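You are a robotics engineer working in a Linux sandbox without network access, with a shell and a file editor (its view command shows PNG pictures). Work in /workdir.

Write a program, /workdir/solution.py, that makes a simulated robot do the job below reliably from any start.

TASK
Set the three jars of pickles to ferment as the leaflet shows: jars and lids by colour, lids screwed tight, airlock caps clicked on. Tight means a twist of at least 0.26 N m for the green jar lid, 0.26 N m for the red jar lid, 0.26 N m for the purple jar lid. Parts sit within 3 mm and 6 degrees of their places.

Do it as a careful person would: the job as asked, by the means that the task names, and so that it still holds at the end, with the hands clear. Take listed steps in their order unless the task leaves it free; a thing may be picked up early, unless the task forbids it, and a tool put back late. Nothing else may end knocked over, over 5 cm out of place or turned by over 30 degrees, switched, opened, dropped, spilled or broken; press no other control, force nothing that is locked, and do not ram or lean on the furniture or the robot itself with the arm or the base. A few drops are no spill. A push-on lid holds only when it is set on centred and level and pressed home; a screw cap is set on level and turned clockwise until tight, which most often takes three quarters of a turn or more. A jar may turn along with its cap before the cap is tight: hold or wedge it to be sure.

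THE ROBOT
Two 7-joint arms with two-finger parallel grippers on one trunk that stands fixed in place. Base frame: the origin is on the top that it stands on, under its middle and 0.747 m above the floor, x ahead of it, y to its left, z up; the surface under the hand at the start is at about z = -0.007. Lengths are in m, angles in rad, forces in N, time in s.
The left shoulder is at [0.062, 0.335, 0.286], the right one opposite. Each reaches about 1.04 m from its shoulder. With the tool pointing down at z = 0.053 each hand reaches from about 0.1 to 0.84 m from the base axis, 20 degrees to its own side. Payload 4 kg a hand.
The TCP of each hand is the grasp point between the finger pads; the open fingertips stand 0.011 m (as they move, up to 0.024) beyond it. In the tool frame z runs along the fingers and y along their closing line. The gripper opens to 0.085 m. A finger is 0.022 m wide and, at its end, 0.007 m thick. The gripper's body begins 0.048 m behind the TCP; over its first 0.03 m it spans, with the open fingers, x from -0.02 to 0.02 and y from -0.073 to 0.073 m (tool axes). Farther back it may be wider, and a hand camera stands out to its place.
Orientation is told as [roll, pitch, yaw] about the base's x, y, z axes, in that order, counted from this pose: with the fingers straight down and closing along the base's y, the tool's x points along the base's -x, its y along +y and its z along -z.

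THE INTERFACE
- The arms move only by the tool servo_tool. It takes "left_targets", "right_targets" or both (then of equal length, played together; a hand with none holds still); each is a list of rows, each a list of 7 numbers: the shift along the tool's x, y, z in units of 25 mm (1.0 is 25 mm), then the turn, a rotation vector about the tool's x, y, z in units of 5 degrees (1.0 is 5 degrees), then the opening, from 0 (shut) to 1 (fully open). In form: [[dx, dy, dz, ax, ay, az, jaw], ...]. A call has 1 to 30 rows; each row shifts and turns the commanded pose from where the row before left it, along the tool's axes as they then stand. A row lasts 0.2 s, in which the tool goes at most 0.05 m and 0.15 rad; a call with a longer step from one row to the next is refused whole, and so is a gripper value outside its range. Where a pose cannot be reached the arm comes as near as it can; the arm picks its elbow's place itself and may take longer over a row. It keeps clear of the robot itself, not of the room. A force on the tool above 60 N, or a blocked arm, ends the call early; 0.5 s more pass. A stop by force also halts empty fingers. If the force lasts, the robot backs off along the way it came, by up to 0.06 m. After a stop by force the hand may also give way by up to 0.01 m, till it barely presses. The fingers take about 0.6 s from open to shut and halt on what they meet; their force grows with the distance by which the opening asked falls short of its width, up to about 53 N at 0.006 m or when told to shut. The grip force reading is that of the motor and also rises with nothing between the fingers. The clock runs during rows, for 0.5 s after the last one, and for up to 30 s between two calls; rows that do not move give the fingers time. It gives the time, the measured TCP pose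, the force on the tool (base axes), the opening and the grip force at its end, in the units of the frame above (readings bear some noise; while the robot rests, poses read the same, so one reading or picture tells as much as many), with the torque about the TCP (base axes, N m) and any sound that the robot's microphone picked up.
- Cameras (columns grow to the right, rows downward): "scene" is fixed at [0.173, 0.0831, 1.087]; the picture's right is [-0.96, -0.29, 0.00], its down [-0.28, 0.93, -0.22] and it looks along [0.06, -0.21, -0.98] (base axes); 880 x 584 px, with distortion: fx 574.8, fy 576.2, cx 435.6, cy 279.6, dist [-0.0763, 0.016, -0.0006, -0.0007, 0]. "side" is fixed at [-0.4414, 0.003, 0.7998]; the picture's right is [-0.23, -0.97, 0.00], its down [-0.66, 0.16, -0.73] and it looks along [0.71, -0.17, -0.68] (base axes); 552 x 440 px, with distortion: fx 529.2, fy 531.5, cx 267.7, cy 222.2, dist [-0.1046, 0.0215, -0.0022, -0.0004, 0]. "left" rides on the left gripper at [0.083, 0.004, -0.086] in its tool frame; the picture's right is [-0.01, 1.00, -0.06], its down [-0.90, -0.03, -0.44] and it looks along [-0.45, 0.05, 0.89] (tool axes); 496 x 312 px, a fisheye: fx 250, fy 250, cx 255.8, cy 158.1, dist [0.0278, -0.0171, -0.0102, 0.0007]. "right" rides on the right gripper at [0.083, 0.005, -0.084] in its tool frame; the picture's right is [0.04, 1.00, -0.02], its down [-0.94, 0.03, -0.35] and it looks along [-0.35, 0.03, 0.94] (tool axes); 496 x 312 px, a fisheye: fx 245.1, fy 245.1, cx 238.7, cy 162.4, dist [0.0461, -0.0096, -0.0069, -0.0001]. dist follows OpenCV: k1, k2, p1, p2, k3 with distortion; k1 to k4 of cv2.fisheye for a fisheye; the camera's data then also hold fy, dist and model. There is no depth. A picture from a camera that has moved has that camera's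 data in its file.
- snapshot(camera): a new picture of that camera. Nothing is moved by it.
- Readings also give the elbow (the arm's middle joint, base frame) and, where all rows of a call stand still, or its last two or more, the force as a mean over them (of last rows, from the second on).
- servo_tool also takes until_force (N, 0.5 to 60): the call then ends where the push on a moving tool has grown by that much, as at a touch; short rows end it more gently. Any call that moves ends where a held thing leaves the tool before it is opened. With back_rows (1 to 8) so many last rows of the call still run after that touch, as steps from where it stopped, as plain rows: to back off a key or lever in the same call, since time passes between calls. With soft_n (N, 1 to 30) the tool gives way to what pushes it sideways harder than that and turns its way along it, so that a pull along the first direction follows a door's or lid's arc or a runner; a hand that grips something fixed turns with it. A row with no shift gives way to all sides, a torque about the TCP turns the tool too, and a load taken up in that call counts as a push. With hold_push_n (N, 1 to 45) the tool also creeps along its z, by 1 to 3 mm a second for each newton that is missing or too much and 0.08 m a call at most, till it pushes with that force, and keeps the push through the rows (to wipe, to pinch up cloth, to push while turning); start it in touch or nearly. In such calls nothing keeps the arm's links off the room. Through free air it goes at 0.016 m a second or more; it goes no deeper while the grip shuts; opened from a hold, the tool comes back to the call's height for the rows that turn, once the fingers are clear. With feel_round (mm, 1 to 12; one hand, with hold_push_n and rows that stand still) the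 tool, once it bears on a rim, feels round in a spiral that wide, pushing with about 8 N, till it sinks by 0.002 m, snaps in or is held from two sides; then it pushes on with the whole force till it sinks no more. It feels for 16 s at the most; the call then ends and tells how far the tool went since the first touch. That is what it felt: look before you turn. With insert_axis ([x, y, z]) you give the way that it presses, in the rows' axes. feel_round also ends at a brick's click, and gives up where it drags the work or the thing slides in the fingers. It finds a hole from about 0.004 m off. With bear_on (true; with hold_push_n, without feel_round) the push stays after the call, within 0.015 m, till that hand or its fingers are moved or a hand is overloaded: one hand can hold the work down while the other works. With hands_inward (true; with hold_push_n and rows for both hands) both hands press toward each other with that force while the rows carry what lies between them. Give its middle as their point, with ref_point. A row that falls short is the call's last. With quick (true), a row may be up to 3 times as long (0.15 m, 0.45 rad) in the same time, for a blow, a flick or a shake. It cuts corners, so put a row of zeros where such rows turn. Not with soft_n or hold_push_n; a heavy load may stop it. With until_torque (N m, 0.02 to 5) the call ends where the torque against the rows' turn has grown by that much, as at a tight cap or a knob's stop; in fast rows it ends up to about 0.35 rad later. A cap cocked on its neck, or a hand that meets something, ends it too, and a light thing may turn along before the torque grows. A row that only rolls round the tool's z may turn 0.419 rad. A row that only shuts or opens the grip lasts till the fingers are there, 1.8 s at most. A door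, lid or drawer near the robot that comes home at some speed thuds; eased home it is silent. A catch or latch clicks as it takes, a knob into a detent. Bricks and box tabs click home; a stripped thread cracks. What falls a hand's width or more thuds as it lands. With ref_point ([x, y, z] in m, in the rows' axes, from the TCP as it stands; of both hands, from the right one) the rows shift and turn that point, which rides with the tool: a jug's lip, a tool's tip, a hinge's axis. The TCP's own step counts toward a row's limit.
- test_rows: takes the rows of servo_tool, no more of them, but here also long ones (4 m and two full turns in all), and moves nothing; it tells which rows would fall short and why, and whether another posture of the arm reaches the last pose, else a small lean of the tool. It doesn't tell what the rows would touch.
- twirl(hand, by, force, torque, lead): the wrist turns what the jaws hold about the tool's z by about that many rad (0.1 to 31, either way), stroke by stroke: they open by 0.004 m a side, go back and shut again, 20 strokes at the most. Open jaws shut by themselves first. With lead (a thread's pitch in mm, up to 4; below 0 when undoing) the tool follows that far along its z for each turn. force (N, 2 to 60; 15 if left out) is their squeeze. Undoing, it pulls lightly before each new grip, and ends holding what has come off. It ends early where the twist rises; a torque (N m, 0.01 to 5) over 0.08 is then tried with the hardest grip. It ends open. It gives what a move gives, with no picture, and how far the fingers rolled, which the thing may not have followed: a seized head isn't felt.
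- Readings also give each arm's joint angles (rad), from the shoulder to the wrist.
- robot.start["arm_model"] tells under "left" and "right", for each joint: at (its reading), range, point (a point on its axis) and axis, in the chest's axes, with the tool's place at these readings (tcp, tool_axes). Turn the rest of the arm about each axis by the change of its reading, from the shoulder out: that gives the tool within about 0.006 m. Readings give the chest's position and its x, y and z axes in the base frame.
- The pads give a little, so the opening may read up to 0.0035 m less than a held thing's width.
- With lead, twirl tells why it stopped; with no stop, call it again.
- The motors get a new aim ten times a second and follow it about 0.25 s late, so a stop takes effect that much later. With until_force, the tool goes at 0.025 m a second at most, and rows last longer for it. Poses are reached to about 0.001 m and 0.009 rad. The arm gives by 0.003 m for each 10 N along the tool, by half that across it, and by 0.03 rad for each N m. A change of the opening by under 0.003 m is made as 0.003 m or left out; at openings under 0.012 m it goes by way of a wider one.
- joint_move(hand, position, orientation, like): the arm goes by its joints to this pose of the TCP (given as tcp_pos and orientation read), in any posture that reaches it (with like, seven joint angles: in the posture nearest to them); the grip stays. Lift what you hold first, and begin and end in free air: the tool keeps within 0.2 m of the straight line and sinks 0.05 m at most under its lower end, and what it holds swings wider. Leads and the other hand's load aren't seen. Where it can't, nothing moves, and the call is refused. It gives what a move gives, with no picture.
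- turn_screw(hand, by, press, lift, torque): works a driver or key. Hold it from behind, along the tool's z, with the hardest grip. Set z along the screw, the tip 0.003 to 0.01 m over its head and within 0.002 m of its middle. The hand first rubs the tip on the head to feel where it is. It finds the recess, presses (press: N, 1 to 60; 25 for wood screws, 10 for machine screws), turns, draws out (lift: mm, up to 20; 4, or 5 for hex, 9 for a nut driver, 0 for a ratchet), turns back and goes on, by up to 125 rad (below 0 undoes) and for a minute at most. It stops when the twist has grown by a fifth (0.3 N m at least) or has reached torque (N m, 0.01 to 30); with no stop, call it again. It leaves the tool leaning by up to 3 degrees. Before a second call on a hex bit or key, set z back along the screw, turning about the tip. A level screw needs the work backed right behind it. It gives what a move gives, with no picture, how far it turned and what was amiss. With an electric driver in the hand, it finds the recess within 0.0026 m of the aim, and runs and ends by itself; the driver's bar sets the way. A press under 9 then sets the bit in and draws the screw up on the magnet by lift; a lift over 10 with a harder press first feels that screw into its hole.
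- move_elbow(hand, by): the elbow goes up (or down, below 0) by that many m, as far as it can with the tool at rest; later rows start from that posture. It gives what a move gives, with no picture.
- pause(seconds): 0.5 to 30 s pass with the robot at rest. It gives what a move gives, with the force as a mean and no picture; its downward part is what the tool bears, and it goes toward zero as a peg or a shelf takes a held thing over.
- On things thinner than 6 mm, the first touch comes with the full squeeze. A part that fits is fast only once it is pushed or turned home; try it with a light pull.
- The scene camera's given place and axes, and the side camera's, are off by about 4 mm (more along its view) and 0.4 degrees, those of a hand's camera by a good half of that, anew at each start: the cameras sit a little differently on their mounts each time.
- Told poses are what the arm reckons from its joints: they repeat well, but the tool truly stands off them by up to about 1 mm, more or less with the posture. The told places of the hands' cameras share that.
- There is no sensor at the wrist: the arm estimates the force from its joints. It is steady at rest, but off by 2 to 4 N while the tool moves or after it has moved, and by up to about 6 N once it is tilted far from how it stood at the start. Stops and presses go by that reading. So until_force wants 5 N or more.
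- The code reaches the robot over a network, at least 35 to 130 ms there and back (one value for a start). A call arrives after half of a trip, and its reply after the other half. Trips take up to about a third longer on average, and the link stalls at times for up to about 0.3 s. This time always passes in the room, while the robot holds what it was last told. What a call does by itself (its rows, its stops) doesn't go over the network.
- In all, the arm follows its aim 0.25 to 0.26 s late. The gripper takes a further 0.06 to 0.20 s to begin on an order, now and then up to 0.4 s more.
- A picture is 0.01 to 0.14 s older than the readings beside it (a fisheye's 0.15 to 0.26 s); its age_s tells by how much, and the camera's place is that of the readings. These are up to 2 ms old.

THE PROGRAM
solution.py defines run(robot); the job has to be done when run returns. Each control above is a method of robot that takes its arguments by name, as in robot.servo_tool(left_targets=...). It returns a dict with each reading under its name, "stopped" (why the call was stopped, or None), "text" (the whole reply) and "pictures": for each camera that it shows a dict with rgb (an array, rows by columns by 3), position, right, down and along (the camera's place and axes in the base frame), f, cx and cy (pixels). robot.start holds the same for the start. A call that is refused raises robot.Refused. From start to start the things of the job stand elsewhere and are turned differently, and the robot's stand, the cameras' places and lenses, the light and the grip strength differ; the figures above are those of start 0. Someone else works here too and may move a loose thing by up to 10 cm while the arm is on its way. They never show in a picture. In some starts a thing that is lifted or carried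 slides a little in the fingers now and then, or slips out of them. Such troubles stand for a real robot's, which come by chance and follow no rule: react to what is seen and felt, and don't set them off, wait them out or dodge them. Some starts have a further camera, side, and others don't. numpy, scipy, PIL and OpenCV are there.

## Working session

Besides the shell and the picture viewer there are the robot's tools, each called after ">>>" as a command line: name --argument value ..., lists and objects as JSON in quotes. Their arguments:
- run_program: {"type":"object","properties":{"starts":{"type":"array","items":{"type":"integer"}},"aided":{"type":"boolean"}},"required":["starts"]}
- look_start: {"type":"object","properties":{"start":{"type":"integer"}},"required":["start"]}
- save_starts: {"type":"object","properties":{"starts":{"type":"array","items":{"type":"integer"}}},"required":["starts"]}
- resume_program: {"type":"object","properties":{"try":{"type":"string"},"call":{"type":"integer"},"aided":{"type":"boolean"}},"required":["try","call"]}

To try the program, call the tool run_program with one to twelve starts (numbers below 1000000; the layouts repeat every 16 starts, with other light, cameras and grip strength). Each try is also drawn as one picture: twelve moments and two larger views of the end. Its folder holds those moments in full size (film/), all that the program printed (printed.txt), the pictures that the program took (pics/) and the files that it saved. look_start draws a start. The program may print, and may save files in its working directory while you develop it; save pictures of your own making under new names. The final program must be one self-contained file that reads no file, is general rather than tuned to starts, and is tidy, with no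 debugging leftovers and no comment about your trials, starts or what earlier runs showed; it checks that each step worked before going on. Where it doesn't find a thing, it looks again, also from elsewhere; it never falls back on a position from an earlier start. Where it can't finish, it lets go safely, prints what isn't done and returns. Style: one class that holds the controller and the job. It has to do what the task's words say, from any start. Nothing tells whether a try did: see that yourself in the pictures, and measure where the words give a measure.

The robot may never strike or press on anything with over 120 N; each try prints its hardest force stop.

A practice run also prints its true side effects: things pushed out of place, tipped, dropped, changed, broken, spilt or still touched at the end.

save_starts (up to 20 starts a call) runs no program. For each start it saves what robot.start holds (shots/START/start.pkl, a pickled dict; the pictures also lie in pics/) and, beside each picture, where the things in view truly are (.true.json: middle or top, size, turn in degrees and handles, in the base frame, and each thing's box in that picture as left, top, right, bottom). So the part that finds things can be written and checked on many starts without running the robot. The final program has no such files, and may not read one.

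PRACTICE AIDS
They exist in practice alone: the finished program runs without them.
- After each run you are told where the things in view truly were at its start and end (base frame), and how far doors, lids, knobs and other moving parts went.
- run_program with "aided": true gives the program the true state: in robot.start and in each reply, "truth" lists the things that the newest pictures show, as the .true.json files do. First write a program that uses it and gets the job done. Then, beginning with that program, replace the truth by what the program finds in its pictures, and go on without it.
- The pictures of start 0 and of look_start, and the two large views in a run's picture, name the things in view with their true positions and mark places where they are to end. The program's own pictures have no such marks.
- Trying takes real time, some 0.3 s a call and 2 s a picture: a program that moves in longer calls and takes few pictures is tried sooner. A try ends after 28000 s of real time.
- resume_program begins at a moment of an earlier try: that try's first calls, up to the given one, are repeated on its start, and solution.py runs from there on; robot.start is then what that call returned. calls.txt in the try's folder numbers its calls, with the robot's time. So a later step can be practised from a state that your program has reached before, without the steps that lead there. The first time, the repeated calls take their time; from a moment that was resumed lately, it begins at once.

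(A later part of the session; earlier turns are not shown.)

```bash
cd /workdir && cat src/e_arm.py src/f_plan.py
```

```text
# ---------------------------------------------------------------- arms

def arm_model(start, hand):
    model, chest, origin = start["arm_model"][hand], np.array(start["chest axes"]), np.array(start["chest position"])
    arm = Record(at=np.array(model["at"]), limits=np.array(model["range"]), points=origin + model["point"] @ chest,
                 axes=unit(model["axis"] @ chest), p=origin + model["tcp"] @ chest,
                 R=turn(rotvec((model["tool_axes"] @ chest).T)))
    straight = forward(arm, np.zeros(7))
    return changed(arm, shoulder=np.r_[straight.points[0, :2], straight.points[1, 2]], straight=straight.R,
                   links=np.diff(np.r_[straight.points[1::2, 2], straight.p[2]]), signs=np.sign(straight.axes.sum(1)))


def forward(arm, joints):
    """The tool's pose and the joints' points and axes at any array of postures."""
    R, shift = np.eye(3), np.zeros(joints.shape[:-1] + (3,))
    points, axes = [], []
    for i in range(7):
        points.append(R @ arm.points[i] + shift)
        R = R @ about(arm.axes[i], joints[..., i] - arm.at[i])
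        shift = points[i] - R @ arm.points[i]
        axes.append(R @ arm.axes[i])
    return Record(p=R @ arm.p + shift, R=R @ arm.R, points=np.stack(points, -2), axes=np.stack(axes, -2))


def postures(arm, p, R):
    """Elbow-up joint angles for rows of tool poses, and how far each stays from the arm's limits."""
    upper, fore, hand = arm.links
    wrist = p - hand * R[:, :, 2] - arm.shoulder
    toward = unit(wrist)
    span = np.clip(length(wrist), upper - fore + 0.01, upper + fore - 1e-4)[:, None]
    ahead = (upper ** 2 - fore ** 2 + span ** 2) / (2 * span)
    elbow = ahead * toward + np.sqrt(upper ** 2 - ahead ** 2) * unit(Z - toward * toward[:, 2:])
    swing = heading(wrist)
    lean, slope = (np.arctan2((v[:, :2] * unit(wrist[:, :2])).sum(1), v[:, 2]) for v in (elbow, span * toward - elbow))
    slope = lean + (slope - lean) % (2 * np.pi)
    rest = flipped(about(Z, swing) @ about(Y, slope)) @ R @ arm.straight.T
    side = np.where(rest[:, 0, 2] < 0, -1, 1)
    roll = np.arctan2(side * rest[:, 1, 2], side * rest[:, 0, 2] + 0.005)
    bend = side * np.arccos(np.clip(rest[:, 2, 2], -1, 1))
    spin = heading((flipped(about(Z, roll) @ about(Y, bend)) @ rest)[:, :, 0])
    joints = arm.signs * np.c_[swing, lean, 0 * lean, slope - lean, roll, bend, spin]
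    room = np.minimum(joints - arm.limits[:, 0], arm.limits[:, 1] - joints).min(1)
    return joints, np.minimum(room, 0.3 * (slope - lean))


def fingertip(opening):
    """How far the fingertips stand beyond the TCP."""
    return np.interp(opening / MM, [0, 20, 35, 61, 75, 85], [24, 23.9, 22.7, 18.7, 14.8, 11]) * MM


def hand_balls(opening):
    """Balls (x, y, z, radius in tool axes) that fill the fingers, the gripper and its camera."""
    half, tip = opening / 2 / MM, fingertip(opening) / MM
    balls = [(0, 0, z, 48) for z in range(-95, -320, -43)]
    balls += [(87, 0, -100, 33), (58, 0, -120, 28), (-42, 0, -100, 27), (52, 28, -150, 27), (52, -28, -150, 27)]
    for side, across in itertools.product((-1, 1), (-1, 0, 1)):
        for back, radius in ((3.3, 3.6), (9, 4.2), (15, 5.5), (23, 7), (33, 8), (43, 9)):
            balls.append((across * (11.5 - radius), side * (half + radius), tip - back, radius))
        if across:
            balls += [(5 * across, side * (half + 17), tip - 55, 16), (5 * across, side * (0.8 * half + 23), tip - 72, 17),
                      (5 * across, side * (0.5 * half + 33), -78, 17)]
    return np.array(balls) * MM


def arm_balls(arm, joints, tool_balls):
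    """Centres and radii of the balls that fill an arm, for rows of postures."""
    at = forward(arm, joints)
    wrist, elbow = at.points[:, 5:6], at.points[:, 3:4]
    share = np.linspace(0.15, 1, 6)[:, None]
    centres = [at.p[:, None] + tool_balls[:, :3] @ flipped(at.R), wrist + share * (elbow - wrist),
               elbow + 0.55 * share[1::2] * (arm.shoulder - elbow)]
    return np.concatenate(centres, 1), np.r_[tool_balls[:, 3], np.full(9, 0.06)]


# ---------------------------------------------------------------- solids
# A solid is a box with rounded upright edges: half length, half width, rounding, foot and top (mm).

def column(radius, low, high):
    return radius, radius, radius, low, high


BODIES = {
    "crate": [(CRATE.length, CRATE.width, 0, 0, CRATE.top), (CRATE.length + 24, 12, 0, 0, 6)],
    "stand": [(STAND.length, STAND.width, 0, 0, STAND.top)],
    "jar": [(JAR.half, JAR.half, JAR.corner, 0, JAR.shoulder), column(JAR.radius, JAR.shoulder, JAR.top)],
    "press": [column(PRESS.radius, 0, PRESS.disc), column(PRESS.tab, 0, PRESS.top)],
    "lid": [column(LID.radius + 1, 0, LID.skirt), column(LID.grommet, 0, LID.top)],
    "airlock": [column(AIRLOCK.radius, AIRLOCK.stem, AIRLOCK.top), column(AIRLOCK.stem_radius, 0, AIRLOCK.stem)],
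    "cap": [column(CAP.radius, 0, CAP.top)],
}


def solid(centre, half, R=np.eye(3), rounding=0.0):
    return Record(p=np.array(centre, float), R=R, half=np.array(half, float), rounding=rounding)


def rod(a, b, radius):
    along = unit(np.subtract(b, a))
    across = unit(np.cross(np.eye(3)[np.abs(along).argmin()], along))
    return solid(np.add(a, b) / 2, (radius, radius, length(np.subtract(b, a)) / 2),
                 np.c_[across, np.cross(along, across), along], radius)


def padded(solids, margin):
    return [changed(body, half=body.half + margin, rounding=body.rounding + margin) for body in solids]


def trunk_solids(arms):
    return [rod(-0.02 * Z, 0.07 * Z, 0.047), solid((-0.018, 0, 0.1), (0.093, 0.026, 0.032)),
            rod((0, 0, 0.12), (-0.14, 0, 0.7), 0.024), rod((-0.14, 0, 0.62), (-0.14, 0, 0.78), 0.09),
            *(rod(arm.shoulder * (X + Y), arm.shoulder + 0.05 * Z, 0.052) for arm in arms)]


def arm_solids(arm, joints):
    at = forward(arm, joints)
    elbow, wrist = at.points[3], at.points[5]
    links = ((arm.shoulder, elbow), (elbow, wrist), (wrist, at.p - 0.1 * at.R[:, 2]))
    return [*(rod(a + 0.05 * unit(a - b), b + 0.05 * unit(b - a), 0.06) for a, b in links),
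            solid(at.p - 0.04 * at.R[:, 2], (0.02, 0.075, 0.064), at.R),
            solid(at.p + at.R @ [0.07, 0, -0.12], (0.045, 0.047, 0.047), at.R)]


def solids_of(thing):
    size = thing.scale * MM
    if thing.kind == "leaflet":
        s = LEAFLET
        return [solid(placed(thing, (0, s.lean / 2, s.top / 2)), size * np.array([s.length + 8, 4, np.hypot(s.lean, s.top) / 2 + 8]),
                      thing.R @ about(X, -np.arctan2(s.lean, s.top))),
                solid(placed(thing, (0, 0.7 * s.depth, s.top / 4)), size * np.array([s.length + 8, 0.3 * s.depth, s.top / 4]), thing.R)]
    return [solid(placed(thing, (0, 0, (low + high) / 2)), size * np.array([x, y, (high - low) / 2]), thing.R, size * r)
            for x, y, r, low, high in BODIES[thing.kind]]


def skin(body, count=12):
    """Points round the foot and the top of a solid."""
    ring = circle(1.0, 0.0, count)[:, :3] @ about(Z, np.pi / count)
    ring = ring * body.rounding + np.sign(ring.round(6)) * (body.half - body.rounding)
    return body.p + np.vstack([ring - body.half * Z, ring + body.half * Z]) @ body.R.T


def distance(points, solids):
    """How far each point is from the nearest solid."""
    flat = points.reshape(-1, 3)
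    nearest = np.full(len(flat), np.inf)
    for body in solids:
        x, y, z = np.abs(body.R.T @ (flat - body.p).T) - (body.half - body.rounding * (X + Y))[:, None]
        side = np.where((x > 0) & (y > 0), np.sqrt(x * x + y * y), np.maximum(x, y)) - body.rounding
        nearest = np.minimum(nearest, np.where((side > 0) & (z > 0), np.sqrt(side * side + z * z), np.maximum(side, z)))
    return nearest.reshape(points.shape[:-1])


def clearance(arm, joints, tool_balls, solids):
    centres, radii = arm_balls(arm, joints, tool_balls)
    return (distance(centres, solids) - radii).min(-1)


# ---------------------------------------------------------------- planning

# The ways to hold each part: its width between the pads, the lowest reach of the fingers and the middle
# of the hold (mm); the hand's yaws from the part's own, and its greatest lean as the part goes in (degrees).
ALL_ROUND = range(0, 360, 15)
HOLDS = {"jar": [Record(width=52.0, low=93.0, middle=102.0, yaws=ALL_ROUND, lean=21)],
         "press": [Record(width=6.0, low=11.0, middle=21.0, yaws=(0, 180), lean=6),
                   Record(width=20.0, low=11.0, middle=21.0, yaws=(90, 270), lean=-1)],
         "lid": [Record(width=60.8, low=3.5, middle=13.0, yaws=ALL_ROUND, lean=4)],
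         "airlock": [Record(width=28.6, low=25.0, middle=38.0, yaws=ALL_ROUND, lean=56)],
         "cap": [Record(width=34.6, low=2.0, middle=8.5, yaws=ALL_ROUND, lean=16)]}
HOVER = 0.08


def upright(thing):
    return thing.R[2, 2] > 0.9


def width_of(thing):
    return thing.hold.width * thing.scale * MM


def top_of(thing):
    return max(skin(body)[:, 2].max() for body in solids_of(thing))


def tool_axes(yaw, lean):
    return about(Z, yaw) @ about(Y, lean) @ TOOL_DOWN


def lean_of(R):
    return np.degrees(np.arccos(np.clip(-R[..., 2, 2], -1, 1)))


def grasp_angles(thing):
    """The yaws (from the thing's own) and leans under which the pads meet a thing squarely."""
    return np.radians(grid(thing.hold.yaws if upright(thing) else (0, 180), ticks(55, 5)))


def grasp_poses(thing, angles):
    """Tool poses that have the thing well between the pads and the fingers' lower corner clear."""
    hold, size, pad = thing.hold, thing.scale * MM, 0.011
    yaw, lean = angles[..., 0], angles[..., 1]
    depth = (hold.middle - hold.low) * size if upright(thing) else hold.width / 2 * size - 2.5 * MM
    R = tool_axes(yaw + heading(thing.R[:, 0 if upright(thing) else 2]), lean)
    slope = np.abs(np.sin(lean)) + 1e-9
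    edge = np.minimum(pad, depth / (2 * slope))
    anchor = np.stack([np.sign(R[..., 2, 0]) * (edge - pad), 0 * edge,
                       fingertip(width_of(thing)) - (depth - edge * slope) / np.cos(lean)], -1)
    return placed(thing, hold.middle * Z) - (R @ anchor[..., None])[..., 0], R


def backed_off(p, R, height):
    """The tool's place drawn back along the fingers up to this height."""
    return p + R[..., 2] * ((height - p[..., 2]) / R[..., 2, 2])[..., None]


def aside(p, R, by=0.07):
    """The tool's place shifted level so that its camera comes over where the fingers were."""
    return p - by * unit(R[..., 0] * (X + Y))


def in_tool_axes(thing, p, R):
    return changed(thing, p=(thing.p - p) @ R, R=R.T @ thing.R)


def tool_pose(load, p, R):
    """Where the tool has to be for its load to have this pose."""
    return p - R @ load.R.T @ load.p, R @ load.R.T


def tool_balls(opening, load=None):
    balls = [hand_balls(opening)]
    for body in solids_of(load) if load else ():
        balls += [np.pad(skin(body), ((0, 0), (0, 1))), [np.r_[body.p, body.half.min()]]]
    return np.vstack(balls)


def approach_costs(arm, stops, R, balls, solids, table):
    """How cramped it is for the tool to pass these rows of places with these axes; inf where it can't."""
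    joints, rooms = zip(*(postures(arm, p, R) for p in stops))
    room = np.min(rooms, 0)
    costs = np.where((room > 0.07) & (np.ptp(joints, axis=0).max(1) < 1.2), np.maximum(1 - room / 0.3, 0) ** 2, np.inf)
    lowest = np.min([p[:, 2] for p in stops], 0) + (R[:, 2] @ balls[:, :3].T - balls[:, 3]).min(1)
    costs[lowest < table] = np.inf
    open_ = np.isfinite(costs)
    if open_.any():
        gap = np.min([clearance(arm, q[open_], balls, solids) for q in joints], 0)
        costs[open_] += np.where(gap > MM, 3 * np.maximum(1 - gap / 0.015, 0) ** 2 - 5 * np.minimum(gap - 0.06, 0), np.inf)
    return costs


def route(arm, start, goal, balls, solids, floor):
    """Postures through which the arm gets from start to goal, clear of the solids and over the floor, or None."""
    ends = forward(arm, np.array([start, goal]))
    swing, radius, height, spin = grid(ticks(1.6, 0.4), [0.2, 0.35, 0.5], [0.22, 0.33, 0.44], ticks(2.4, 1.2)).T
    places = np.c_[arm.shoulder[0] + radius * np.cos(swing), arm.shoulder[1] + radius * np.sin(swing), height]
    exits = [ends.p + rise * way for rise in (0.04, 0.09, 0.15) for way in (Z, -ends.R[:, :, 2], Z + X / 2)]
    vias, room = postures(arm, np.vstack([places, *exits]),
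                          np.vstack([tool_axes(swing + spin + np.pi, 0 * spin), *(ends.R for _ in exits)]))

    def margins(joints):
        centres, radii = arm_balls(arm, joints, balls)
        return np.c_[(distance(centres, solids) - radii).min(1), (centres[..., 2] - radii).min(1)]

    nodes = np.vstack([start, goal, vias[room > 0.07]])
    wanted = np.minimum(margins(nodes) - [2 * MM, 5 * MM], [0.018, floor])
    usable = (wanted >= wanted[:2].min(0)).all(1)
    nodes, wanted = nodes[usable], wanted[usable]
    steps = length((nodes[:, None] - nodes) * [1, 1.5, 1, 1, 0.5, 0.5, 0.3])
    costs, checked = steps + 0.3, set()
    for _ in range(1500):
        before = dijkstra(costs, indices=0, return_predecessors=True)[1]
        path = [1]
        while path[0] > 0:
            path.insert(0, before[path[0]])
        if path[0] < 0:
            break
        for a, b in set(zip(path, path[1:])) - checked:
            share = np.linspace(0, 1, 4 + int(steps[a, b] / 0.03))[:, None]
            gain = np.maximum(steps[a, b] * share - 0.1, 0) * [0.04, 0.2]
            needed = np.minimum(np.minimum(wanted[a] + gain, wanted[b] + gain[::-1]), [0.018, floor])
            if (margins(nodes[a] + share * (nodes[b] - nodes[a])) < needed).any():
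                costs[a, b] = 0
            checked.add((a, b))
        if all(costs[a, b] for a, b in zip(path, path[1:])):
            return nodes[path]
    return None
```

```bash
cd /workdir && sed -n 1,260p src/g_job.py
```

```text
# ---------------------------------------------------------------- the job

def require(condition, trouble):
    if not condition:
        raise RuntimeError(trouble)


class PickleBatch:
    """Controls both arms and does the job."""

    def __init__(self, robot):
        self.robot, self.now = robot, robot.start
        self.hands = [Record(name=name, arm=arm_model(robot.start, name), mount=np.zeros(6), load=None, opening=FULL_OPEN)
                      for name in ("left", "right")]
        for hand in self.hands:
            hand.aim, hand.rest = self.pose(hand), self.joints(hand)
        self.hand = self.hands[0]
        self.trunk = trunk_solids([hand.arm for hand in self.hands])
        self.crate = self.leaflet = None
        self.loose, self.stacks = [], []

    # ------------------------------------------------------------ moving

    def pose(self, hand=None):
        name = (hand or self.hand).name
        return (np.array(self.now[name + "_tcp_pos"]),
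                Rotation.from_euler("xyz", self.now[name + "_orientation"]).as_matrix() @ TOOL_DOWN)

    def joints(self, hand=None):
        return np.array(self.now[(hand or self.hand).name + "_joint angles"])

    def width(self):
        return self.now[self.hand.name + "_grip_width"]

    def servo(self, p=None, R=None, speed=0.15, rest=0, **options):
        """Moves the working hand straight to a pose; tells whether it got there."""
        hand = self.hand
        start, axes = hand.aim
        p, R = start if p is None else p, axes if R is None else R
        swing = rotvec(axes.T @ R)
        count = int(np.clip(np.ceil(max(length(p - start) / (0.2 * speed), length(swing) / 0.12)), 1, 30 - rest))
        jaw = float(np.clip(hand.opening / FULL_OPEN, 0, 1))
        rows = [np.r_[(p - start) @ axes @ turn(swing * i / count) / (0.025 * count), np.degrees(swing) / (5 * count),
                      jaw].tolist() for i in range(count)]
        self.now = self.robot.servo_tool(**{hand.name + "_targets": rows + [[0.0] * 6 + [jaw]] * rest}, **options)
        arrived = not self.now["stopped"] and "as far as the arm can" not in self.now["text"]
        hand.aim = (p, R) if arrived and "hold_push_n" not in options else self.pose()
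        return arrived

    def glide(self, p, R=None, speed=0.15, **options):
        require(self.servo(p, R, speed, **options), "the hand was stopped on its way")

    def set_jaws(self, opening):
        self.hand.opening = opening
        self.servo(rest=1)

    def obstacles(self, hand, but=()):
        """The solids that this hand keeps clear of, the table aside."""
        crate = self.crate
        behind = max(0.36, *((other.arm.shoulder - crate.p) @ crate.R[:, 1] + 0.085 for other in self.hands))
        walls = [solid(crate.p + crate.R @ centre, np.ones(3), crate.R) for centre in ((0, behind + 1, 0), (1.6, 0, 0))]
        others = [body for other in self.hands if other is not hand for body in arm_solids(other.arm, other.rest)]
        things = [crate, *self.loose, *(part for stack in self.stacks for part in stack.parts)]
        return (walls + padded(others, 0.02) + padded(self.trunk, 0.008) + padded(solids_of(self.leaflet), 0.006)
                + [body for thing in things if not among(thing, but) for body in solids_of(thing)])

    def travel(self, p, R):
        """Takes the working hand to a pose, over the things on the table."""
        hand = self.hand
        goal = postures(hand.arm, p[None], R[None])[0][0]
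        path = route(hand.arm, self.joints(), goal, tool_balls(self.width(), hand.load), self.obstacles(hand),
                     self.crate.p[2] + (0.065 if self.loose else 0.135))
        require(path is not None, "there is no free way for the arm")
        for a, b in zip(path, path[1:]):
            for joints in np.linspace(a, b, 2 + int(np.abs(b - a)[:6].max() / 1.0))[1:]:
                at = forward(hand.arm, joints)
                self.now = self.robot.joint_move(hand=hand.name, position=at.p.tolist(), like=joints.tolist(),
                                                 orientation=Rotation.from_matrix(at.R @ TOOL_DOWN).as_euler("xyz").tolist())
                hand.aim = self.pose() if self.now["stopped"] else (at.p, at.R)
                require(not self.now["stopped"], "the arm was stopped on its way")

    def draw_back(self, shift):
        hand = self.hand
        self.servo(hand.aim[0] + 0.2 * (hand.arm.shoulder - hand.aim[0]) * (X + Y) + 0.04 * Z + shift, speed=0.08)
        hand.rest = self.joints()

    def park(self):
        """Folds the working arm up over its own shoulder."""
        hand, arm = self.hand, self.hand.arm
        swing, spin = grid(ticks(0.3, 0.15), ticks(2.8, 0.4)).T
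        p = arm.shoulder + np.c_[0.08 * np.cos(swing), 0.08 * np.sin(swing), np.full(len(swing), 0.13)]
        R = tool_axes(swing + spin + np.pi, 0 * spin)
        joints = postures(arm, p, R)[0]
        gaps = clearance(arm, joints, tool_balls(self.width()), self.obstacles(hand))
        choice = (np.minimum(gaps, 0.05) - 0.002 * length(joints - self.joints())).argmax()
        self.travel(p[choice], R[choice])
        hand.rest = self.joints()

    def use(self, hand):
        if hand is not self.hand:
            self.park()
            self.hand = hand

    # ------------------------------------------------------------ looking

    def look(self, camera=None):
        """A new view, with the robot itself masked out."""
        camera = camera or self.hand.name
        self.now = self.robot.pause(seconds=0.5)
        view = masked(make_view(self.robot.snapshot(camera=camera)["pictures"][camera]), self.trunk)
        for hand in self.hands:
            if hand.name == camera:
                p, view.tool_R = self.pose(hand)
                view = remounted(view, hand.mount)
                fingers = hand_balls(self.now[hand.name + "_grip_width"])
                fingers = fingers[fingers[:, 3] < 0.02]
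                hide_balls(view, p + fingers[:, :3] @ view.tool_R.T, fingers[:, 3])
            else:
                view = masked(view, arm_solids(hand.arm, self.joints(hand)))
        return view

    def viewpoint(self, hand, target, span, yaw=None):
        """The cost and the tool's pose of a view of target from this far, with about this yaw if one is given."""
        yaws, leans = np.radians(grid(np.arange(0, 360, 15), [-15, 0, 15, 30, 45])).T
        R = tool_axes(yaws, leans)
        p = target - R @ (np.array([0.083, 0, -0.085]) + span * unit(np.array([-0.25, 0, 1])))
        clutter = solid(self.crate.p, (2, 2, 0.125))
        costs = approach_costs(hand.arm, [p], R, tool_balls(FULL_OPEN), self.obstacles(hand) + [clutter], -1)
        costs += 4 * leans ** 2 + (0.1 * length(postures(hand.arm, p, R)[0] - self.joints(hand)) if yaw is None
                                   else 2 * wrap(yaws - yaw) ** 2)
        return costs.min(), p[costs.argmin()], R[costs.argmin()]

    def find_crate(self):
        """Finds the crate and the leaflet, with the hands drawn further back and up at each new try."""
        for _ in range(4):
            views = [self.look(camera) for camera in ("scene", "right", "left")]
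            crate = best(find_crate(view) for view in views)
            if crate.score > 0.5:
                self.crate, self.leaflet = crate, find_leaflet(views, crate)
                return views
            for self.hand in self.hands:
                self.draw_back(0)
        raise RuntimeError("the crate was not found")

    def touch_crate(self):
        """The table's height, as felt on the floor of the pocket nearest to the working arm."""
        crate, hand = self.crate, self.hand
        spot = min(placed(crate, [(x * CRATE.pitch, 0, CRATE.floor) for x in (-1, 0, 1)]),
                   key=lambda point: abs(length(point - hand.arm.shoulder) - 0.55)) + fingertip(0) * Z
        R = tool_axes(np.radians(np.arange(0, 360, 15)), np.zeros(24))
        stops = [np.tile(spot + rise * Z, (24, 1)) for rise in (0, 0.05, 0.14)]
        R = R[(approach_costs(hand.arm, stops, R, tool_balls(0), self.obstacles(hand, [crate]), -1)
               + np.abs(R[:, :, 1] @ crate.R[:, 1])).argmin()]
        self.set_jaws(0)
        self.travel(spot + 0.14 * Z, R)
        self.glide(spot + 0.02 * Z, R, speed=0.08)
        require(not self.servo(spot - 0.02 * Z, speed=0.01, until_force=5), "the crate's floor was not felt")
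        self.servo(hand.aim[0] - 1.5 * MM * Z, rest=1)
        height = crate.p[2] + self.pose()[0][2] - spot[2]
        self.glide(spot + 0.14 * Z)
        self.set_jaws(FULL_OPEN)
        return height

    def calibrate(self):
        """Measures the crate and how the working hand's camera sits, from views all round and by touch."""
        views = []
        spin = heading(-self.pose()[1][:, 0])
        poses = [self.viewpoint(self.hand, self.crate.p, 0.26, spin + k * np.pi / 2)[1:] for k in range(4)]
        for p, R in sorted(poses, key=lambda pose: postures(self.hand.arm, pose[0][None], pose[1][None])[0][0, 6]):
            self.travel(p, R)
            views.append(self.look())
        self.crate = measure_crate(views, self.crate)
        self.crate.p[2] = self.touch_crate()
        self.crate = measure_crate(views, self.crate, height_known=True)
        self.hand.mount = self.crate.mount
        return [remounted(view, self.hand.mount) for view in views]

    def survey_views(self):
        """Views of those parts of the table that the working hand sees better than the other."""
        views = []
        for u, v in ((-0.33, -0.17), (-0.33, 0.12), (-0.11, 0.14), (-0.11, -0.17),
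                     (0.15, -0.19), (0.38, -0.17), (0.38, 0.05), (0.17, 0.05)):
            target = self.crate.p + self.crate.R @ [u, v, 0]
            (cost, p, R), hand = min(((self.viewpoint(hand, target, 0.3), hand) for hand in self.hands),
                                     key=lambda option: option[0][0] - 0.1 * length(
                                         postures(option[1].arm, option[0][1][None], option[0][2][None])[0][0] - self.joints(option[1])))
            if hand is self.hand and np.isfinite(cost):
                self.travel(p, R)
                views.append(self.look())
        return views

    def survey(self, first=False):
        """Looks over the whole table with both hands and lists the loose things."""
        views = []
        for hand in sorted(self.hands, key=lambda one: one is not self.hand):
            self.use(hand)
            self.set_jaws(FULL_OPEN)
            views += (self.calibrate() if first else []) + self.survey_views()
        self.leaflet = fit(views, self.leaflet, [0.01, 0.01, 0.005, 0, 0, 0.03, 0.03], widths=(10, 6, 4, 3))
        self.loose = self.detect(views)

    def detect(self, views):
        return []

    def unhidden(self, view, thing):
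        """The view with all that stands in front of a thing masked out."""
        others = [*self.loose, *(part for stack in self.stacks for part in stack.parts)]
        others = [other for other in others if length((other.p - thing.p)[:2]) > 0.025 and other.kind != "stand"
                  and length((other.p - view.p)[:2]) < length((thing.p - view.p)[:2]) + (thing.kind == "crate")
                  and top_of(other) > thing.p[2] + 0.015]
        if self.hand.load:
            others.append(self.carried())
        return masked(view, [body for other in others for body in solids_of(other)])

    def measure(self, views, thing, reach=0.006):
        return measure([self.unhidden(view, thing) for view in views], thing, reach)

    def carried(self):
        p, R = self.pose()
        return changed(self.hand.load, p=p + R @ self.hand.load.p, R=R @ self.hand.load.R)

    def holding(self):
        return self.hand.load is not None and abs(self.width() - width_of(self.hand.load)) < 3.5 * MM

    def measure_load(self, view):
        require(self.holding(), f"the {self.hand.load.kind} is no longer in the fingers")
        seen = measure_held(view, self.carried())
        if seen.support > 0.5:
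            self.hand.load = in_tool_axes(changed(seen, scale=self.crate.scale), *self.pose())

    # ------------------------------------------------------------ picking and putting down

    def set_down_costs(self, hand, load, p, R, but=(), rise=0.06):
        """How cramped it is to bring a load down to each of these poses, and the tool's poses there."""
        p, R = tool_pose(load, p, R)
        stops = [p, p + rise / 2 * Z, p + rise * Z, aside(p + rise * Z, R)]
        balls = tool_balls(width_of(load) + 0.014)
        return approach_costs(hand.arm, stops, R, balls, self.obstacles(hand, but), self.crate.p[2]), p, R

    def seat_options(self, hand, load, stack, but=()):
        yaws = np.radians(np.arange(0, 360, {"jar": 90, "press": 180}.get(load.kind, 15)))
        costs, p, R = self.set_down_costs(hand, load, self.seat_of(load.kind, stack).p, about(Z, yaws) @ self.crate.R,
                                          [*stack.parts, *but])
        return costs, p, R

    def spot_options(self, hand, load, but=()):
        """The same for free spots of the table where an upright tool takes a thing well."""
        spots = self.crate.p + grid(ticks(0.36, 0.02), np.arange(-0.26, 0.15, 0.02), [0.0]) @ self.crate.R.T
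        reach = length((spots - self.hands[1].arm.shoulder)[:, :2])
        free = np.minimum(distance(spots + 0.01 * Z, self.obstacles(hand, but)), 0.1) - np.maximum(abs(reach - 0.45) - 0.13, 0)
        free -= np.maximum(abs(length((spots - hand.arm.shoulder)[:, :2]) - 0.45) - 0.2, 0)
        spot, yaw = grid(np.argsort(-free)[:12], np.arange(0, 360, 30)).T
        costs, p, R = self.set_down_costs(hand, load, spots[spot], about(Z, np.radians(yaw)), but, HOVER)
        return np.where(free[spot] > width_of(load) / 2 + 0.025, costs + 20 * (0.1 - free[spot]), np.inf), p, R

    def hover_height(self, thing):
        return max(self.crate.p[2] + HOVER, top_of(thing) + 0.025) + 0.015
```

```bash
cd /workdir && sed -n 260,500p src/g_job.py; cat dev.py; cat mk.sh build.sh ed.py dv.py
```

```text
    def grasp_options(self, thing, solids_for):
        """The holds by which either hand can take a thing among the solids that solids_for(hand) gives."""
        options = []
        for hand, hold, spare in itertools.product(self.hands, HOLDS[thing.kind], (0.018, 0.009)):
            held = changed(thing, hold=hold)
            angles = grasp_angles(held)
            p, R = grasp_poses(held, angles)
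            hover, opening = backed_off(p, R, self.hover_height(thing)), width_of(held) + spare
            costs = approach_costs(hand.arm, np.linspace(p, hover, 4), R, tool_balls(opening), solids_for(hand),
                                   self.crate.p[2])
            costs += (0.3 * (angles[:, 1] != 0) + 3 * angles[:, 1] ** 2 + 0.5 * (spare < 0.01) + 0.3 * (hand is not self.hand)
                      + (hold.lean < 0) + (thing.kind == "jar") * np.abs(wrap(angles[:, 0], np.pi / 2)))
            options += [Record(cost=costs[i], thing=thing, hand=hand, opening=opening, angles=angles[i], hover=hover[i],
                               R=R[i], load=in_tool_axes(held, p[i], R[i]))
                        for i in np.argsort(costs)[:40] if np.isfinite(costs[i])]
        return options

    def plan_pick(self, things, stack=None):
        """The easiest hold of any of these things that leads to the stack, or else to a better spot."""
        options = [option for thing in things
                   for option in self.grasp_options(thing, lambda hand: self.obstacles(hand, [thing]))]
        choice = Record(cost=np.inf)
        for option in sorted(options, key=lambda one: one.cost):
            hand, load, but = option.hand, option.load, [option.thing]
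            onward = detour = np.inf
            if stack and lean_of(load.R) <= load.hold.lean and option.cost + 0.2 < choice.cost:
                onward = (lean_of(load.R) / 30) ** 2 + self.seat_options(hand, load, stack, but)[0].min()
            if onward > 5 and option.cost + 5.2 < choice.cost:
                detour = 5 + 10 * (load.kind == "airlock") + self.spot_options(hand, load, but)[0].min()
            if option.cost + min(onward, detour) < choice.cost:
                choice = changed(option, cost=option.cost + min(onward, detour), direct=onward < detour)
        require(np.isfinite(choice.cost), "no hand can take it")
        return choice

    def pick(self, plan):
        self.use(plan.hand)
        hand, thing = self.hand, plan.thing
        self.set_jaws(plan.opening)
        shifts = np.array([-0.04, -0.02, 0.04, 0] if thing.kind == "jar" else [0.06, 0.03, -0.03, 0])
        lookouts = aside(plan.hover, plan.R, shifts[:, None])
        costs = approach_costs(hand.arm, np.linspace(lookouts, plan.hover, 3), np.tile(plan.R, (4, 1, 1)),
                               tool_balls(plan.opening), self.obstacles(hand), self.crate.p[2])
        self.travel(lookouts[(costs + np.arange(4)).argmin()], plan.R)
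        views = [self.look()]
        self.glide(plan.hover, plan.R)
        views.append(self.look())
        seen = changed(self.measure(views, thing), hold=plan.load.hold)
        require(seen.support > 0.6, f"the {thing.kind} is not where it was")
        p, R = grasp_poses(seen, plan.angles)
        hover = backed_off(p, R, plan.hover[2])
        self.glide(backed_off(p, R, hover[2] - 0.01), R)
        self.glide(p, R, until_force=7)
        self.set_jaws(0)
        hand.load = in_tool_axes(seen, *self.pose())
        hand.load.p[1] = 0
        require(self.holding(), f"the fingers did not close on the {thing.kind}")
        self.loose = [other for other in self.loose if other is not thing]
        self.measure_load(self.look())
        lift = (0.02 if thing.kind == "airlock" else 0.006) * Z
        self.glide(p + lift, speed=0.05)
        self.glide(hover + lift, speed=0.1)
        self.measure_load(self.look())

    def let_go(self):
        """Opens the fingers just clear of the load and draws them off it; gives the thing as it was left."""
        hand = self.hand
        thing = self.carried()
        self.set_jaws(self.width() + (0.008 if thing.kind == "press" else 0.014))
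        hand.load = None
        p, R = hand.aim
        self.glide(backed_off(p, R, self.hover_height(thing)), speed=0.08)
        return thing

    def put_down(self):
        """Stands the load on a free spot of the table."""
        hand = self.hand
        costs, p, R = self.spot_options(hand, hand.load)
        require(np.isfinite(costs.min()), "there is no free spot")
        p, R = p[costs.argmin()], R[costs.argmin()]
        self.travel(p + HOVER * Z, R)
        self.servo(p - 0.01 * Z, R, until_force=7)
        thing = self.let_go()
        self.loose.append(changed(thing, p=np.r_[thing.p[:2], self.crate.p[2]], R=about(Z, heading(thing.R[:, 0]))))

    # ------------------------------------------------------------ assembling

    def seat_of(self, kind, stack):
        """Where the foot of a stack's next part comes to rest (p), and how deep it is in by then."""
        size = self.crate.scale * MM
        if kind == "jar":
            return Record(p=placed(self.crate, (stack.place, 0, CRATE.floor)), depth=(CRATE.top - CRATE.floor) * size)
        base, top, depth = {"press": (0, JAR.top, JAR.top - JAR.filling), "lid": (0, JAR.top, LID.rests),
                            "airlock": (2, LID.top, AIRLOCK.stem), "cap": (3, AIRLOCK.top, CAP.seat)}[kind]
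        return Record(p=placed(stack.parts[base], top * Z) - depth * size * Z, depth=depth * size, base=base)

    def sight_seat(self, stack):
        """Brings the load beside its seat and measures both; gives the axes that the load is to have."""
        hand = self.hand
        costs, p, R = self.seat_options(hand, hand.load, stack)
        require(np.isfinite(costs.min()), "the hand can't reach the jar like this")
        costs += 0.05 * length(postures(hand.arm, p, R)[0] - self.joints())
        p, R = p[costs.argmin()], R[costs.argmin()]
        axes = R @ hand.load.R
        lookout = aside(p + 0.06 * Z, R)
        balls, solids = tool_balls(self.width(), hand.load), self.obstacles(hand)
        for _ in range(10):
            if (distance(lookout + balls[:, :3] @ R.T, solids) - balls[:, 3])[len(hand_balls(0)):].min() < 0.012:
                lookout = lookout + 0.015 * Z
        self.travel(lookout, R)
        view = self.look()
        self.measure_load(view)
        if hand.load.kind == "jar":
            seen = self.measure([view], self.crate, 0)
            if seen.support > 0.6 and seen.seen > 0.2:
                self.crate = seen
        else:
            base = self.seat_of(hand.load.kind, stack).base
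            seen = self.measure([view], stack.parts[base], 0.002)
            if seen.support > 0.5:
                stack.parts[base] = seen
        return axes

    def short_of(self, seat):
        return self.carried().p[2] - seat.p[2]

    def lower(self, seat, force, speed=0.015):
        self.servo(self.hand.aim[0] - (self.short_of(seat) + 0.008 + 0.6 * MM * force) * Z, speed=speed, until_force=force)
        require(self.holding(), f"the {self.hand.load.kind} is no longer in the fingers")

    def insert(self, stack):
        """Lowers the load into its seat until it rests there."""
        hand = self.hand
        for _ in range(3):
            axes = self.sight_seat(stack)
            seat = self.seat_of(hand.load.kind, stack)
            above = seat.p + (seat.depth + 0.006) * Z
            p, R = tool_pose(hand.load, above, axes)
            self.glide(np.r_[p[:2], hand.aim[0][2]], R)
            self.glide(p, R, speed=0.08)
            self.measure_load(self.look())
            self.glide(*tool_pose(hand.load, above - 0.002 * Z, axes))
            self.lower(seat, 8 if hand.load.kind == "jar" else 6)
            if self.short_of(seat) > seat.depth - 3.5 * MM:
                self.servo(rest=2, hold_push_n=10, feel_round=5, insert_axis=(-Z @ hand.aim[1]).tolist())
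                self.lower(seat, 6)
            if self.short_of(seat) < seat.depth - 3.5 * MM:
                return seat
            self.glide(hand.aim[0] + 0.06 * Z, speed=0.05)
        raise RuntimeError(f"the {hand.load.kind} does not go in")

    def screw_tight(self):
        hand = self.hand
        self.now = self.robot.twirl(hand=hand.name, by=14, force=25, torque=0.4, lead=3)
        hand.aim, hand.opening = self.pose(), self.width()
        require("torque asked" in self.now["text"], "the lid did not get tight")

    def assemble(self, stack):
        seat, kind = self.insert(stack), self.hand.load.kind
        if kind == "lid":
            self.screw_tight()
        if kind in ("airlock", "cap"):
            self.lower(seat, 25 if kind == "airlock" else 42, 0.01)
            self.servo(self.pose()[0])
        part = self.let_go()
        part = self.measure([self.look()], part, 0.002)
        stack.parts.append(part)

    def recover(self):
        hand = self.hand
        if self.holding():
            self.servo(hand.aim[0] + 0.05 * Z, speed=0.05)
            self.put_down()
        else:
            hand.load = None
            p, R = hand.aim
            self.servo(backed_off(p, R, max(p[2], self.crate.p[2] + 0.16)), speed=0.08)
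        self.survey()

    def install(self, kind, stack):
        for _ in range(5):
            try:
                things = [thing for thing in self.loose if thing.kind == kind and thing.colour in (None, stack.colour)]
                require(things, f"no {kind} was found")
                plan = self.plan_pick(things, stack)
                self.pick(plan)
                if plan.direct:
                    return self.assemble(stack)
                self.put_down()
            except (RuntimeError, self.robot.Refused) as trouble:
                print(f"{kind} for the {stack.colour} jar: {trouble}")
                self.recover()

    def prepare(self):
        views = self.find_crate()
        for self.hand in self.hands:
            self.draw_back(-0.04 * self.crate.R[:, 1])
        for self.hand in self.hands[::-1]:
            self.park()
        self.leaflet = find_leaflet(views[1:] + [self.look("scene")], self.crate)
        self.survey(first=True)
        self.stacks = [Record(colour=colour, place=CRATE.pitch * (i - 1), parts=[]) for i, colour in enumerate(self.crate.colours)]

    def make_room(self):
        """Moves those parts away from the crate that the jars would box in."""
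        jars = [thing for thing in self.loose if thing.kind == "jar"]
        filled = [body for stack in self.stacks
                  for body in solids_of(changed(self.crate, kind="jar", p=self.seat_of("jar", stack).p))]
        for thing in list(self.loose):
            if thing.kind in ("jar", "stand") or distance(thing.p, filled) > 0.08:
                continue
            now, later = (min([option.cost for option in self.grasp_options(thing, solids_for)], default=np.inf)
                          for solids_for in (lambda hand: self.obstacles(hand, [thing]),
                                             lambda hand: self.obstacles(hand, [thing, *jars]) + filled))
            if later > max(now + 0.5, 2.5):
                self.pick(self.plan_pick([thing]))
                self.put_down()

    def work(self):
        self.prepare()
        for stage, kind in enumerate(HOLDS):
            for stack in self.stacks:
                if kind == "jar":
                    self.make_room()
                if len(stack.parts) == stage:
                    self.install(kind, stack)
        self.park()


def run(robot):
    PickleBatch(robot).work()


# ---- development wrapper
import pickle, sys, traceback, time
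np.set_printoptions(precision=1, suppress=True, linewidth=200)
KIND={'cucumber pickle jar':('jar','green'),'pepper pickle jar':('jar','red'),'cabbage pickle jar':('jar','purple'),'pickle press':('press',None),'airlock':('airlock',None),'airlock cap':('cap',None),'green jar lid':('lid','green'),'red jar lid':('lid','red'),'purple jar lid':('lid','purple'),'airlock stand':('stand',None)}
SH=dict(jar=JAR,press=PRESS,airlock=AIRLOCK,cap=CAP,lid=LID,stand=STAND,crate=CRATE)
TR=[];VIEWS=[];EV=[]
_print=print
def print(*a): TR.append('!! '+' '.join(map(str,a)));_print(*a)
def tr(*a): TR.append(' '.join(map(str,a)))
class Spy:
    def __init__(s,r): s.r=r;s.start=r.start;s.Refused=r.Refused;s.n=0
    def __getattr__(s,name):
        def f(**k):
            try: x=getattr(s.r,name)(**k)
            except s.Refused as e: tr('REFUSED',name,e,{a:np.round(b,3).tolist() for a,b in k.items() if a in('position','like')});raise
            s.n+=1
            if name=='snapshot': s.snap=x;return x
            if name=='test_rows': tr(s.n,name,x['text'][:300]);return x
            h=k.get('hand') or ('left' if 'left_targets' in k else 'right' if 'right_targets' in k else s.job.hand.name)
            ex=[l.split('; the commanded')[0][:220] for l in x['text'].split('\n') if not l.startswith(('t:','left_','right_','chest','stopped:')) and 'allow a turn' not in l]
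            if name!='pause' or ex: tr(f"  {s.n} t{x['t']} {name[:5]} {h[0]}",np.array(x[h+'_tcp_pos'])*1e3,'F',np.array(x[h+'_wrist_force']),'w%.1f'%(x[h+'_grip_width']*1e3),*[f'{a}={b}' for a,b in k.items() if np.isscalar(b) and a!='hand'],*(['dq%.2f'%np.abs(np.subtract(k['like'],x[h+'_joint angles'])).max()] if 'like' in k else []),*ex)
            return x
        return f
def desc(t,truth=None):
    c=placed(t,SH[t.kind].top/2*Z);s=f"{t.kind} {c*1e3} tilt{np.degrees(t.R[:2,2])} yaw{np.degrees(heading(t.R[:,0])):.1f} sc{getattr(t,'apparent',t.scale):.3f} su{getattr(t,'support',0):.2f} se{getattr(t,'seen',0):.2f}"
    T=[x for x in truth or [] if KIND.get(x['name'],[0])[0]==t.kind]
    if T: x=min(T,key=lambda x:length(x['centre']-c));s+=f" | err{(c-x['centre'])*1e3} tilt{x['tilt']} yaw{x['yaw']}"
    return s
def logged(name):
    g=globals()[name]
    def f(views,thing,*a,**k):
        r=g(views,thing,*a,**k);vs=views if isinstance(views,list) else [views]
        EV.append((name,sys._getframe(2).f_code.co_name,[(v.id,np.packbits(v.free>0)) for v in vs],thing,a,r))
        tr('   ',name,len(EV)-1,[v.id for v in vs],desc(r,VIEWS[vs[-1].id]['truth']),'moved',(r.p-thing.p)*1e3,*(['mount',r.mount*1e3] if name=='measure_crate' else []));return r
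    globals()[name]=f
for n in('measure','measure_held','measure_crate'): logged(n)
class Dev(PickleBatch):
    def look(s,camera=None):
        v=super().look(camera);c=camera or s.hand.name;x=s.robot.snap;v.id=len(VIEWS)
        VIEWS.append(dict(view={k:a for k,a in vars(v).items() if k not in('tone','free')},free=np.packbits(v.free>0),png=cv2.imencode('.png',x['pictures'][c]['rgb'])[1],truth=x.get('truth'),cam=c,tag=sys._getframe(1).f_code.co_name,pose=s.pose(),mount=s.hand.mount,call=s.robot.n))
        return v
    def detect(s,views,*a):
        EV.append(('detect',[(v.id,v.p,v.R) for v in views],s.crate,s.leaflet,pickle.loads(pickle.dumps(s.stacks))))
        if not TRUTH: out=super().detect(views,*a)
        else:
          out=[]
          for v in views[::-1]:
            for t in VIEWS[v.id]['truth'] or []:
                if t['name'] not in KIND: continue
                k,c=KIND[t['name']];R=about(Z,np.radians(t['yaw']));H=SH[k].top*s.crate.scale*MM
                if t['centre'][2]>.075 or distance(np.array(t['centre'])*[1,1,0],solids_of(s.crate)[:1])<0: continue
                if any(o.kind==k and length(placed(o,SH[k].top/2*Z)-t['centre'])<.02 for o in out): continue
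                o=Record(kind=k,colour=c,p=t['centre']-H/2*Z,R=R,scale=s.crate.scale)
                if t['tilt']>45: o=best(search(views,changed(o,R=Q,p=t['centre']-H/2*Q[:,2]),np.zeros((1,3))) for Q in about(Z,np.radians(np.arange(0,360,5)))@about(Y,np.pi/2))
                else: o.p[2]=s.crate.p[2]+STAND.lift*s.crate.scale*MM*(o.p[2]-s.crate.p[2]>.003)
                out.append(o)
        for o in out: tr('    found',o.colour,desc(o,[t for v in views for t in VIEWS[v.id]['truth'] or []]))
        return out
    def pick(s,p):
        tr('PICK',p.thing.kind,p.thing.colour,p.thing.p*1e3,p.hand.name,np.degrees(p.angles),'cost%.1f'%p.cost,'direct' if p.direct else 'DETOUR');return super().pick(p)
    def lower(s,seat,*a,**k):
        r=super().lower(seat,*a,**k);tr('    short %.1f of %.1f'%(s.short_of(seat)*1e3,seat.depth*1e3));return r
def run(robot):
    spy=Spy(robot);job=spy.job=Dev(spy);t=time.process_time()
    try: job.work()
    except Exception: print(traceback.format_exc()[-900:])
    finally:
        open('trace.txt','w').write('\n'.join(TR)+'\n');pickle.dump((VIEWS,EV),open('log.pkl','wb'))
        _print('parts',[len(k.parts) for k in job.stacks],'calls',spy.n,'pics',len(VIEWS),'cpu %.0f'%(time.process_time()-t))
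cd /workdir; sh build.sh; (cat sol.py; echo "TRUTH=$1"; cat dev.py $2) > solution.py; python3 -c "import solution"
cd /workdir; cat src/[a-z]_*.py > sol.py
def sub(f,a,b,n=1):
    f='/workdir/src/'+f+'.py' if '.' not in f else f
    s=open(f).read();assert s.count(a)>=1 and (n==0 or s.count(a)==n),(f,s.count(a),a);open(f,'w').write(s.replace(a,b))
def cut(f,a,b,new):
    f='/workdir/src/'+f+'.py' if '.' not in f else f
    s=open(f).read();i=s.index(a);j=s.index(b,i+1) if b else len(s);open(f,'w').write(s[:i]+new+s[j:])
from sol import *
import pickle,glob,time,sys,json,os
from mont import mont
np.set_printoptions(precision=3,suppress=True,linewidth=170)
def Rof(o): return Rotation.from_euler('xyz',o).as_matrix()@TOOL_DOWN
def oldlog(path):
    out=[]
    for tag,cam,r,last in pickle.load(open(path,'rb')):
        v=make_view(r['pictures'][cam]);v.rgb=r['pictures'][cam]['rgb'];v.truth=r.get('truth');v.cam=cam;v.tag=tag
        if cam in('left','right'): v.tool_R=Rof(last[cam+'_orientation']);v.tool_p=np.array(last[cam+'_tcp_pos']);v.w=last[cam+'_grip_width']
        out.append(v)
    return out
def draw(v,things,half=60,zoom=3,centre=None,whole=False):
    if not isinstance(things,(list,tuple)): things=[things]
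    im=cv2.resize(np.ascontiguousarray((v.rgb[...,::-1]*(0.6+0.4*v.free[...,None])).astype(np.uint8)),None,fx=zoom,fy=zoom,interpolation=cv2.INTER_CUBIC)
    for t in things[::-1]:
        px=project(v,placed(t,outline(t,v)[:,:3]))
        for q in px: cv2.circle(im,tuple(int(x) for x in np.round((np.clip(q,-999,3000)+.5)*zoom-.5)),1,(0,0,255),-1)
    if whole: return im
    c=px.mean(0) if centre is None else project(v,centre)
    return cv2.getRectSubPix(im,(int(2*half*zoom),)*2,tuple(float(x) for x in np.round(np.clip(c,0,v.rgb.shape[1::-1])*zoom)))
KIND={'cucumber pickle jar':('jar','green'),'pepper pickle jar':('jar','red'),'cabbage pickle jar':('jar','purple'),'pickle press':('press',None),'airlock':('airlock',None),'airlock cap':('cap',None),'green jar lid':('lid','green'),'red jar lid':('lid','red'),'purple jar lid':('lid','purple'),'airlock stand':('stand',None)}
def true_things(T,scale):
    out=[]
    for t in T or []:
        if t['name'] in KIND:
            k,c=KIND[t['name']];H=dict(jar=JAR,press=PRESS,airlock=AIRLOCK,cap=CAP,lid=LID,stand=STAND)[k].top*scale*MM
            out.append(Record(kind=k,colour=c,p=np.array(t['centre'])-Z*H/2,R=about(Z,np.radians(t['yaw'])),scale=scale,tilt=t['tilt'],raw=t))
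    return out
def start_views(i):
    st=pickle.load(open(f'shots/{i}/start.pkl','rb'));A={h:arm_model(st,h) for h in('left','right')};V={}
    for c,pic in st['pictures'].items():
        v=make_view(pic);v.rgb=pic['rgb']
        v=masked(v,trunk_solids(A.values()))
        for h in A:
            if h==c: b=hand_balls(st[h+'_grip_width']);b=b[b[:,3]<.02];hide_balls(v,st[h+'_tcp_pos']+b[:,:3]@Rof(st[h+'_orientation']).T,b[:,3])
            else: v=masked(v,arm_solids(A[h],np.array(st[h+'_joint angles'])))
        V[c]=v
    return st,V
```

```bash
cd /workdir && ls runs/008_start0 runs/008_start8; cat runs/008_start8/printed.txt; grep -n "PICK\|!!" runs/008_start0/trace.txt; wc runs/008_start0/trace.txt
```

```text
runs/008_start0:
calls.txt
film
film.png
log.pkl
pics
printed.txt
solution.py
trace.txt

runs/008_start8:
calls.txt
film
film.png
log.pkl
pics
printed.txt
solution.py
trace.txt
airlock for the red jar: no hand can take it
airlock for the red jar: no hand can take it
airlock for the red jar: no hand can take it
airlock for the red jar: no hand can take it
airlock for the red jar: no hand can take it
airlock for the purple jar: no hand can take it
airlock for the purple jar: no hand can take it
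airlock for the purple jar: no hand can take it
airlock for the purple jar: no hand can take it
airlock for the purple jar: no hand can take it
parts [5, 3, 3] calls 755 pics 181 cpu 32
63:PICK jar green [ 113.  -121.    -7.4] left [0. 0.] cost0.5 direct
91:PICK jar red [ 72.  146.   -7.4] right [0. 0.] cost0.5 direct
99:!! jar for the red jar: the jar is not where it was
130:PICK jar red [ 34.  188.   -7.3] right [ 0. -5.] cost0.9 direct
160:PICK jar purple [253.   53.   -7.3] right [180.   0.] cost0.1 direct
186:PICK press None [ 266.  -176.    -7.3] left [0. 0.] cost0.5 direct
215:PICK press None [412.  -52.   -7.3] left [ 0. -5.] cost0.8 direct
244:PICK press None [ 436.  -303.    -7.3] right [0. 5.] cost1.5 direct
271:PICK lid green [ 252.  -290.    -7.3] left [255.  10.] cost6.0 DETOUR
290:PICK lid green [229.2 111.2  -7.3] right [270.   0.] cost0.4 direct
319:PICK lid red [ 333.  -362.    -7.3] right [30.  0.] cost0.5 direct
346:PICK lid purple [ 411.  -451.    -7.3] right [330.   0.] cost0.1 direct
374:PICK airlock None [ 511.  -508.    -7.3] right [210.   0.] cost0.1 direct
402:PICK airlock None [ 500.  -365.    -1.3] right [30.  0.] cost0.3 direct
430:PICK airlock None [ 547.  -408.    -1.3] right [225.   0.] cost0.3 direct
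461:PICK cap None [ 600.  -295.    -7.3] right [30.  0.] cost0.2 direct
492:PICK cap None [ 539.  -219.    -7.3] right [105.   0.] cost0.2 direct
520:PICK cap None [ 665.  -325.    -7.3] right [195.   0.] cost0.2 direct
  548  9506 51881 runs/008_start0/trace.txt
```

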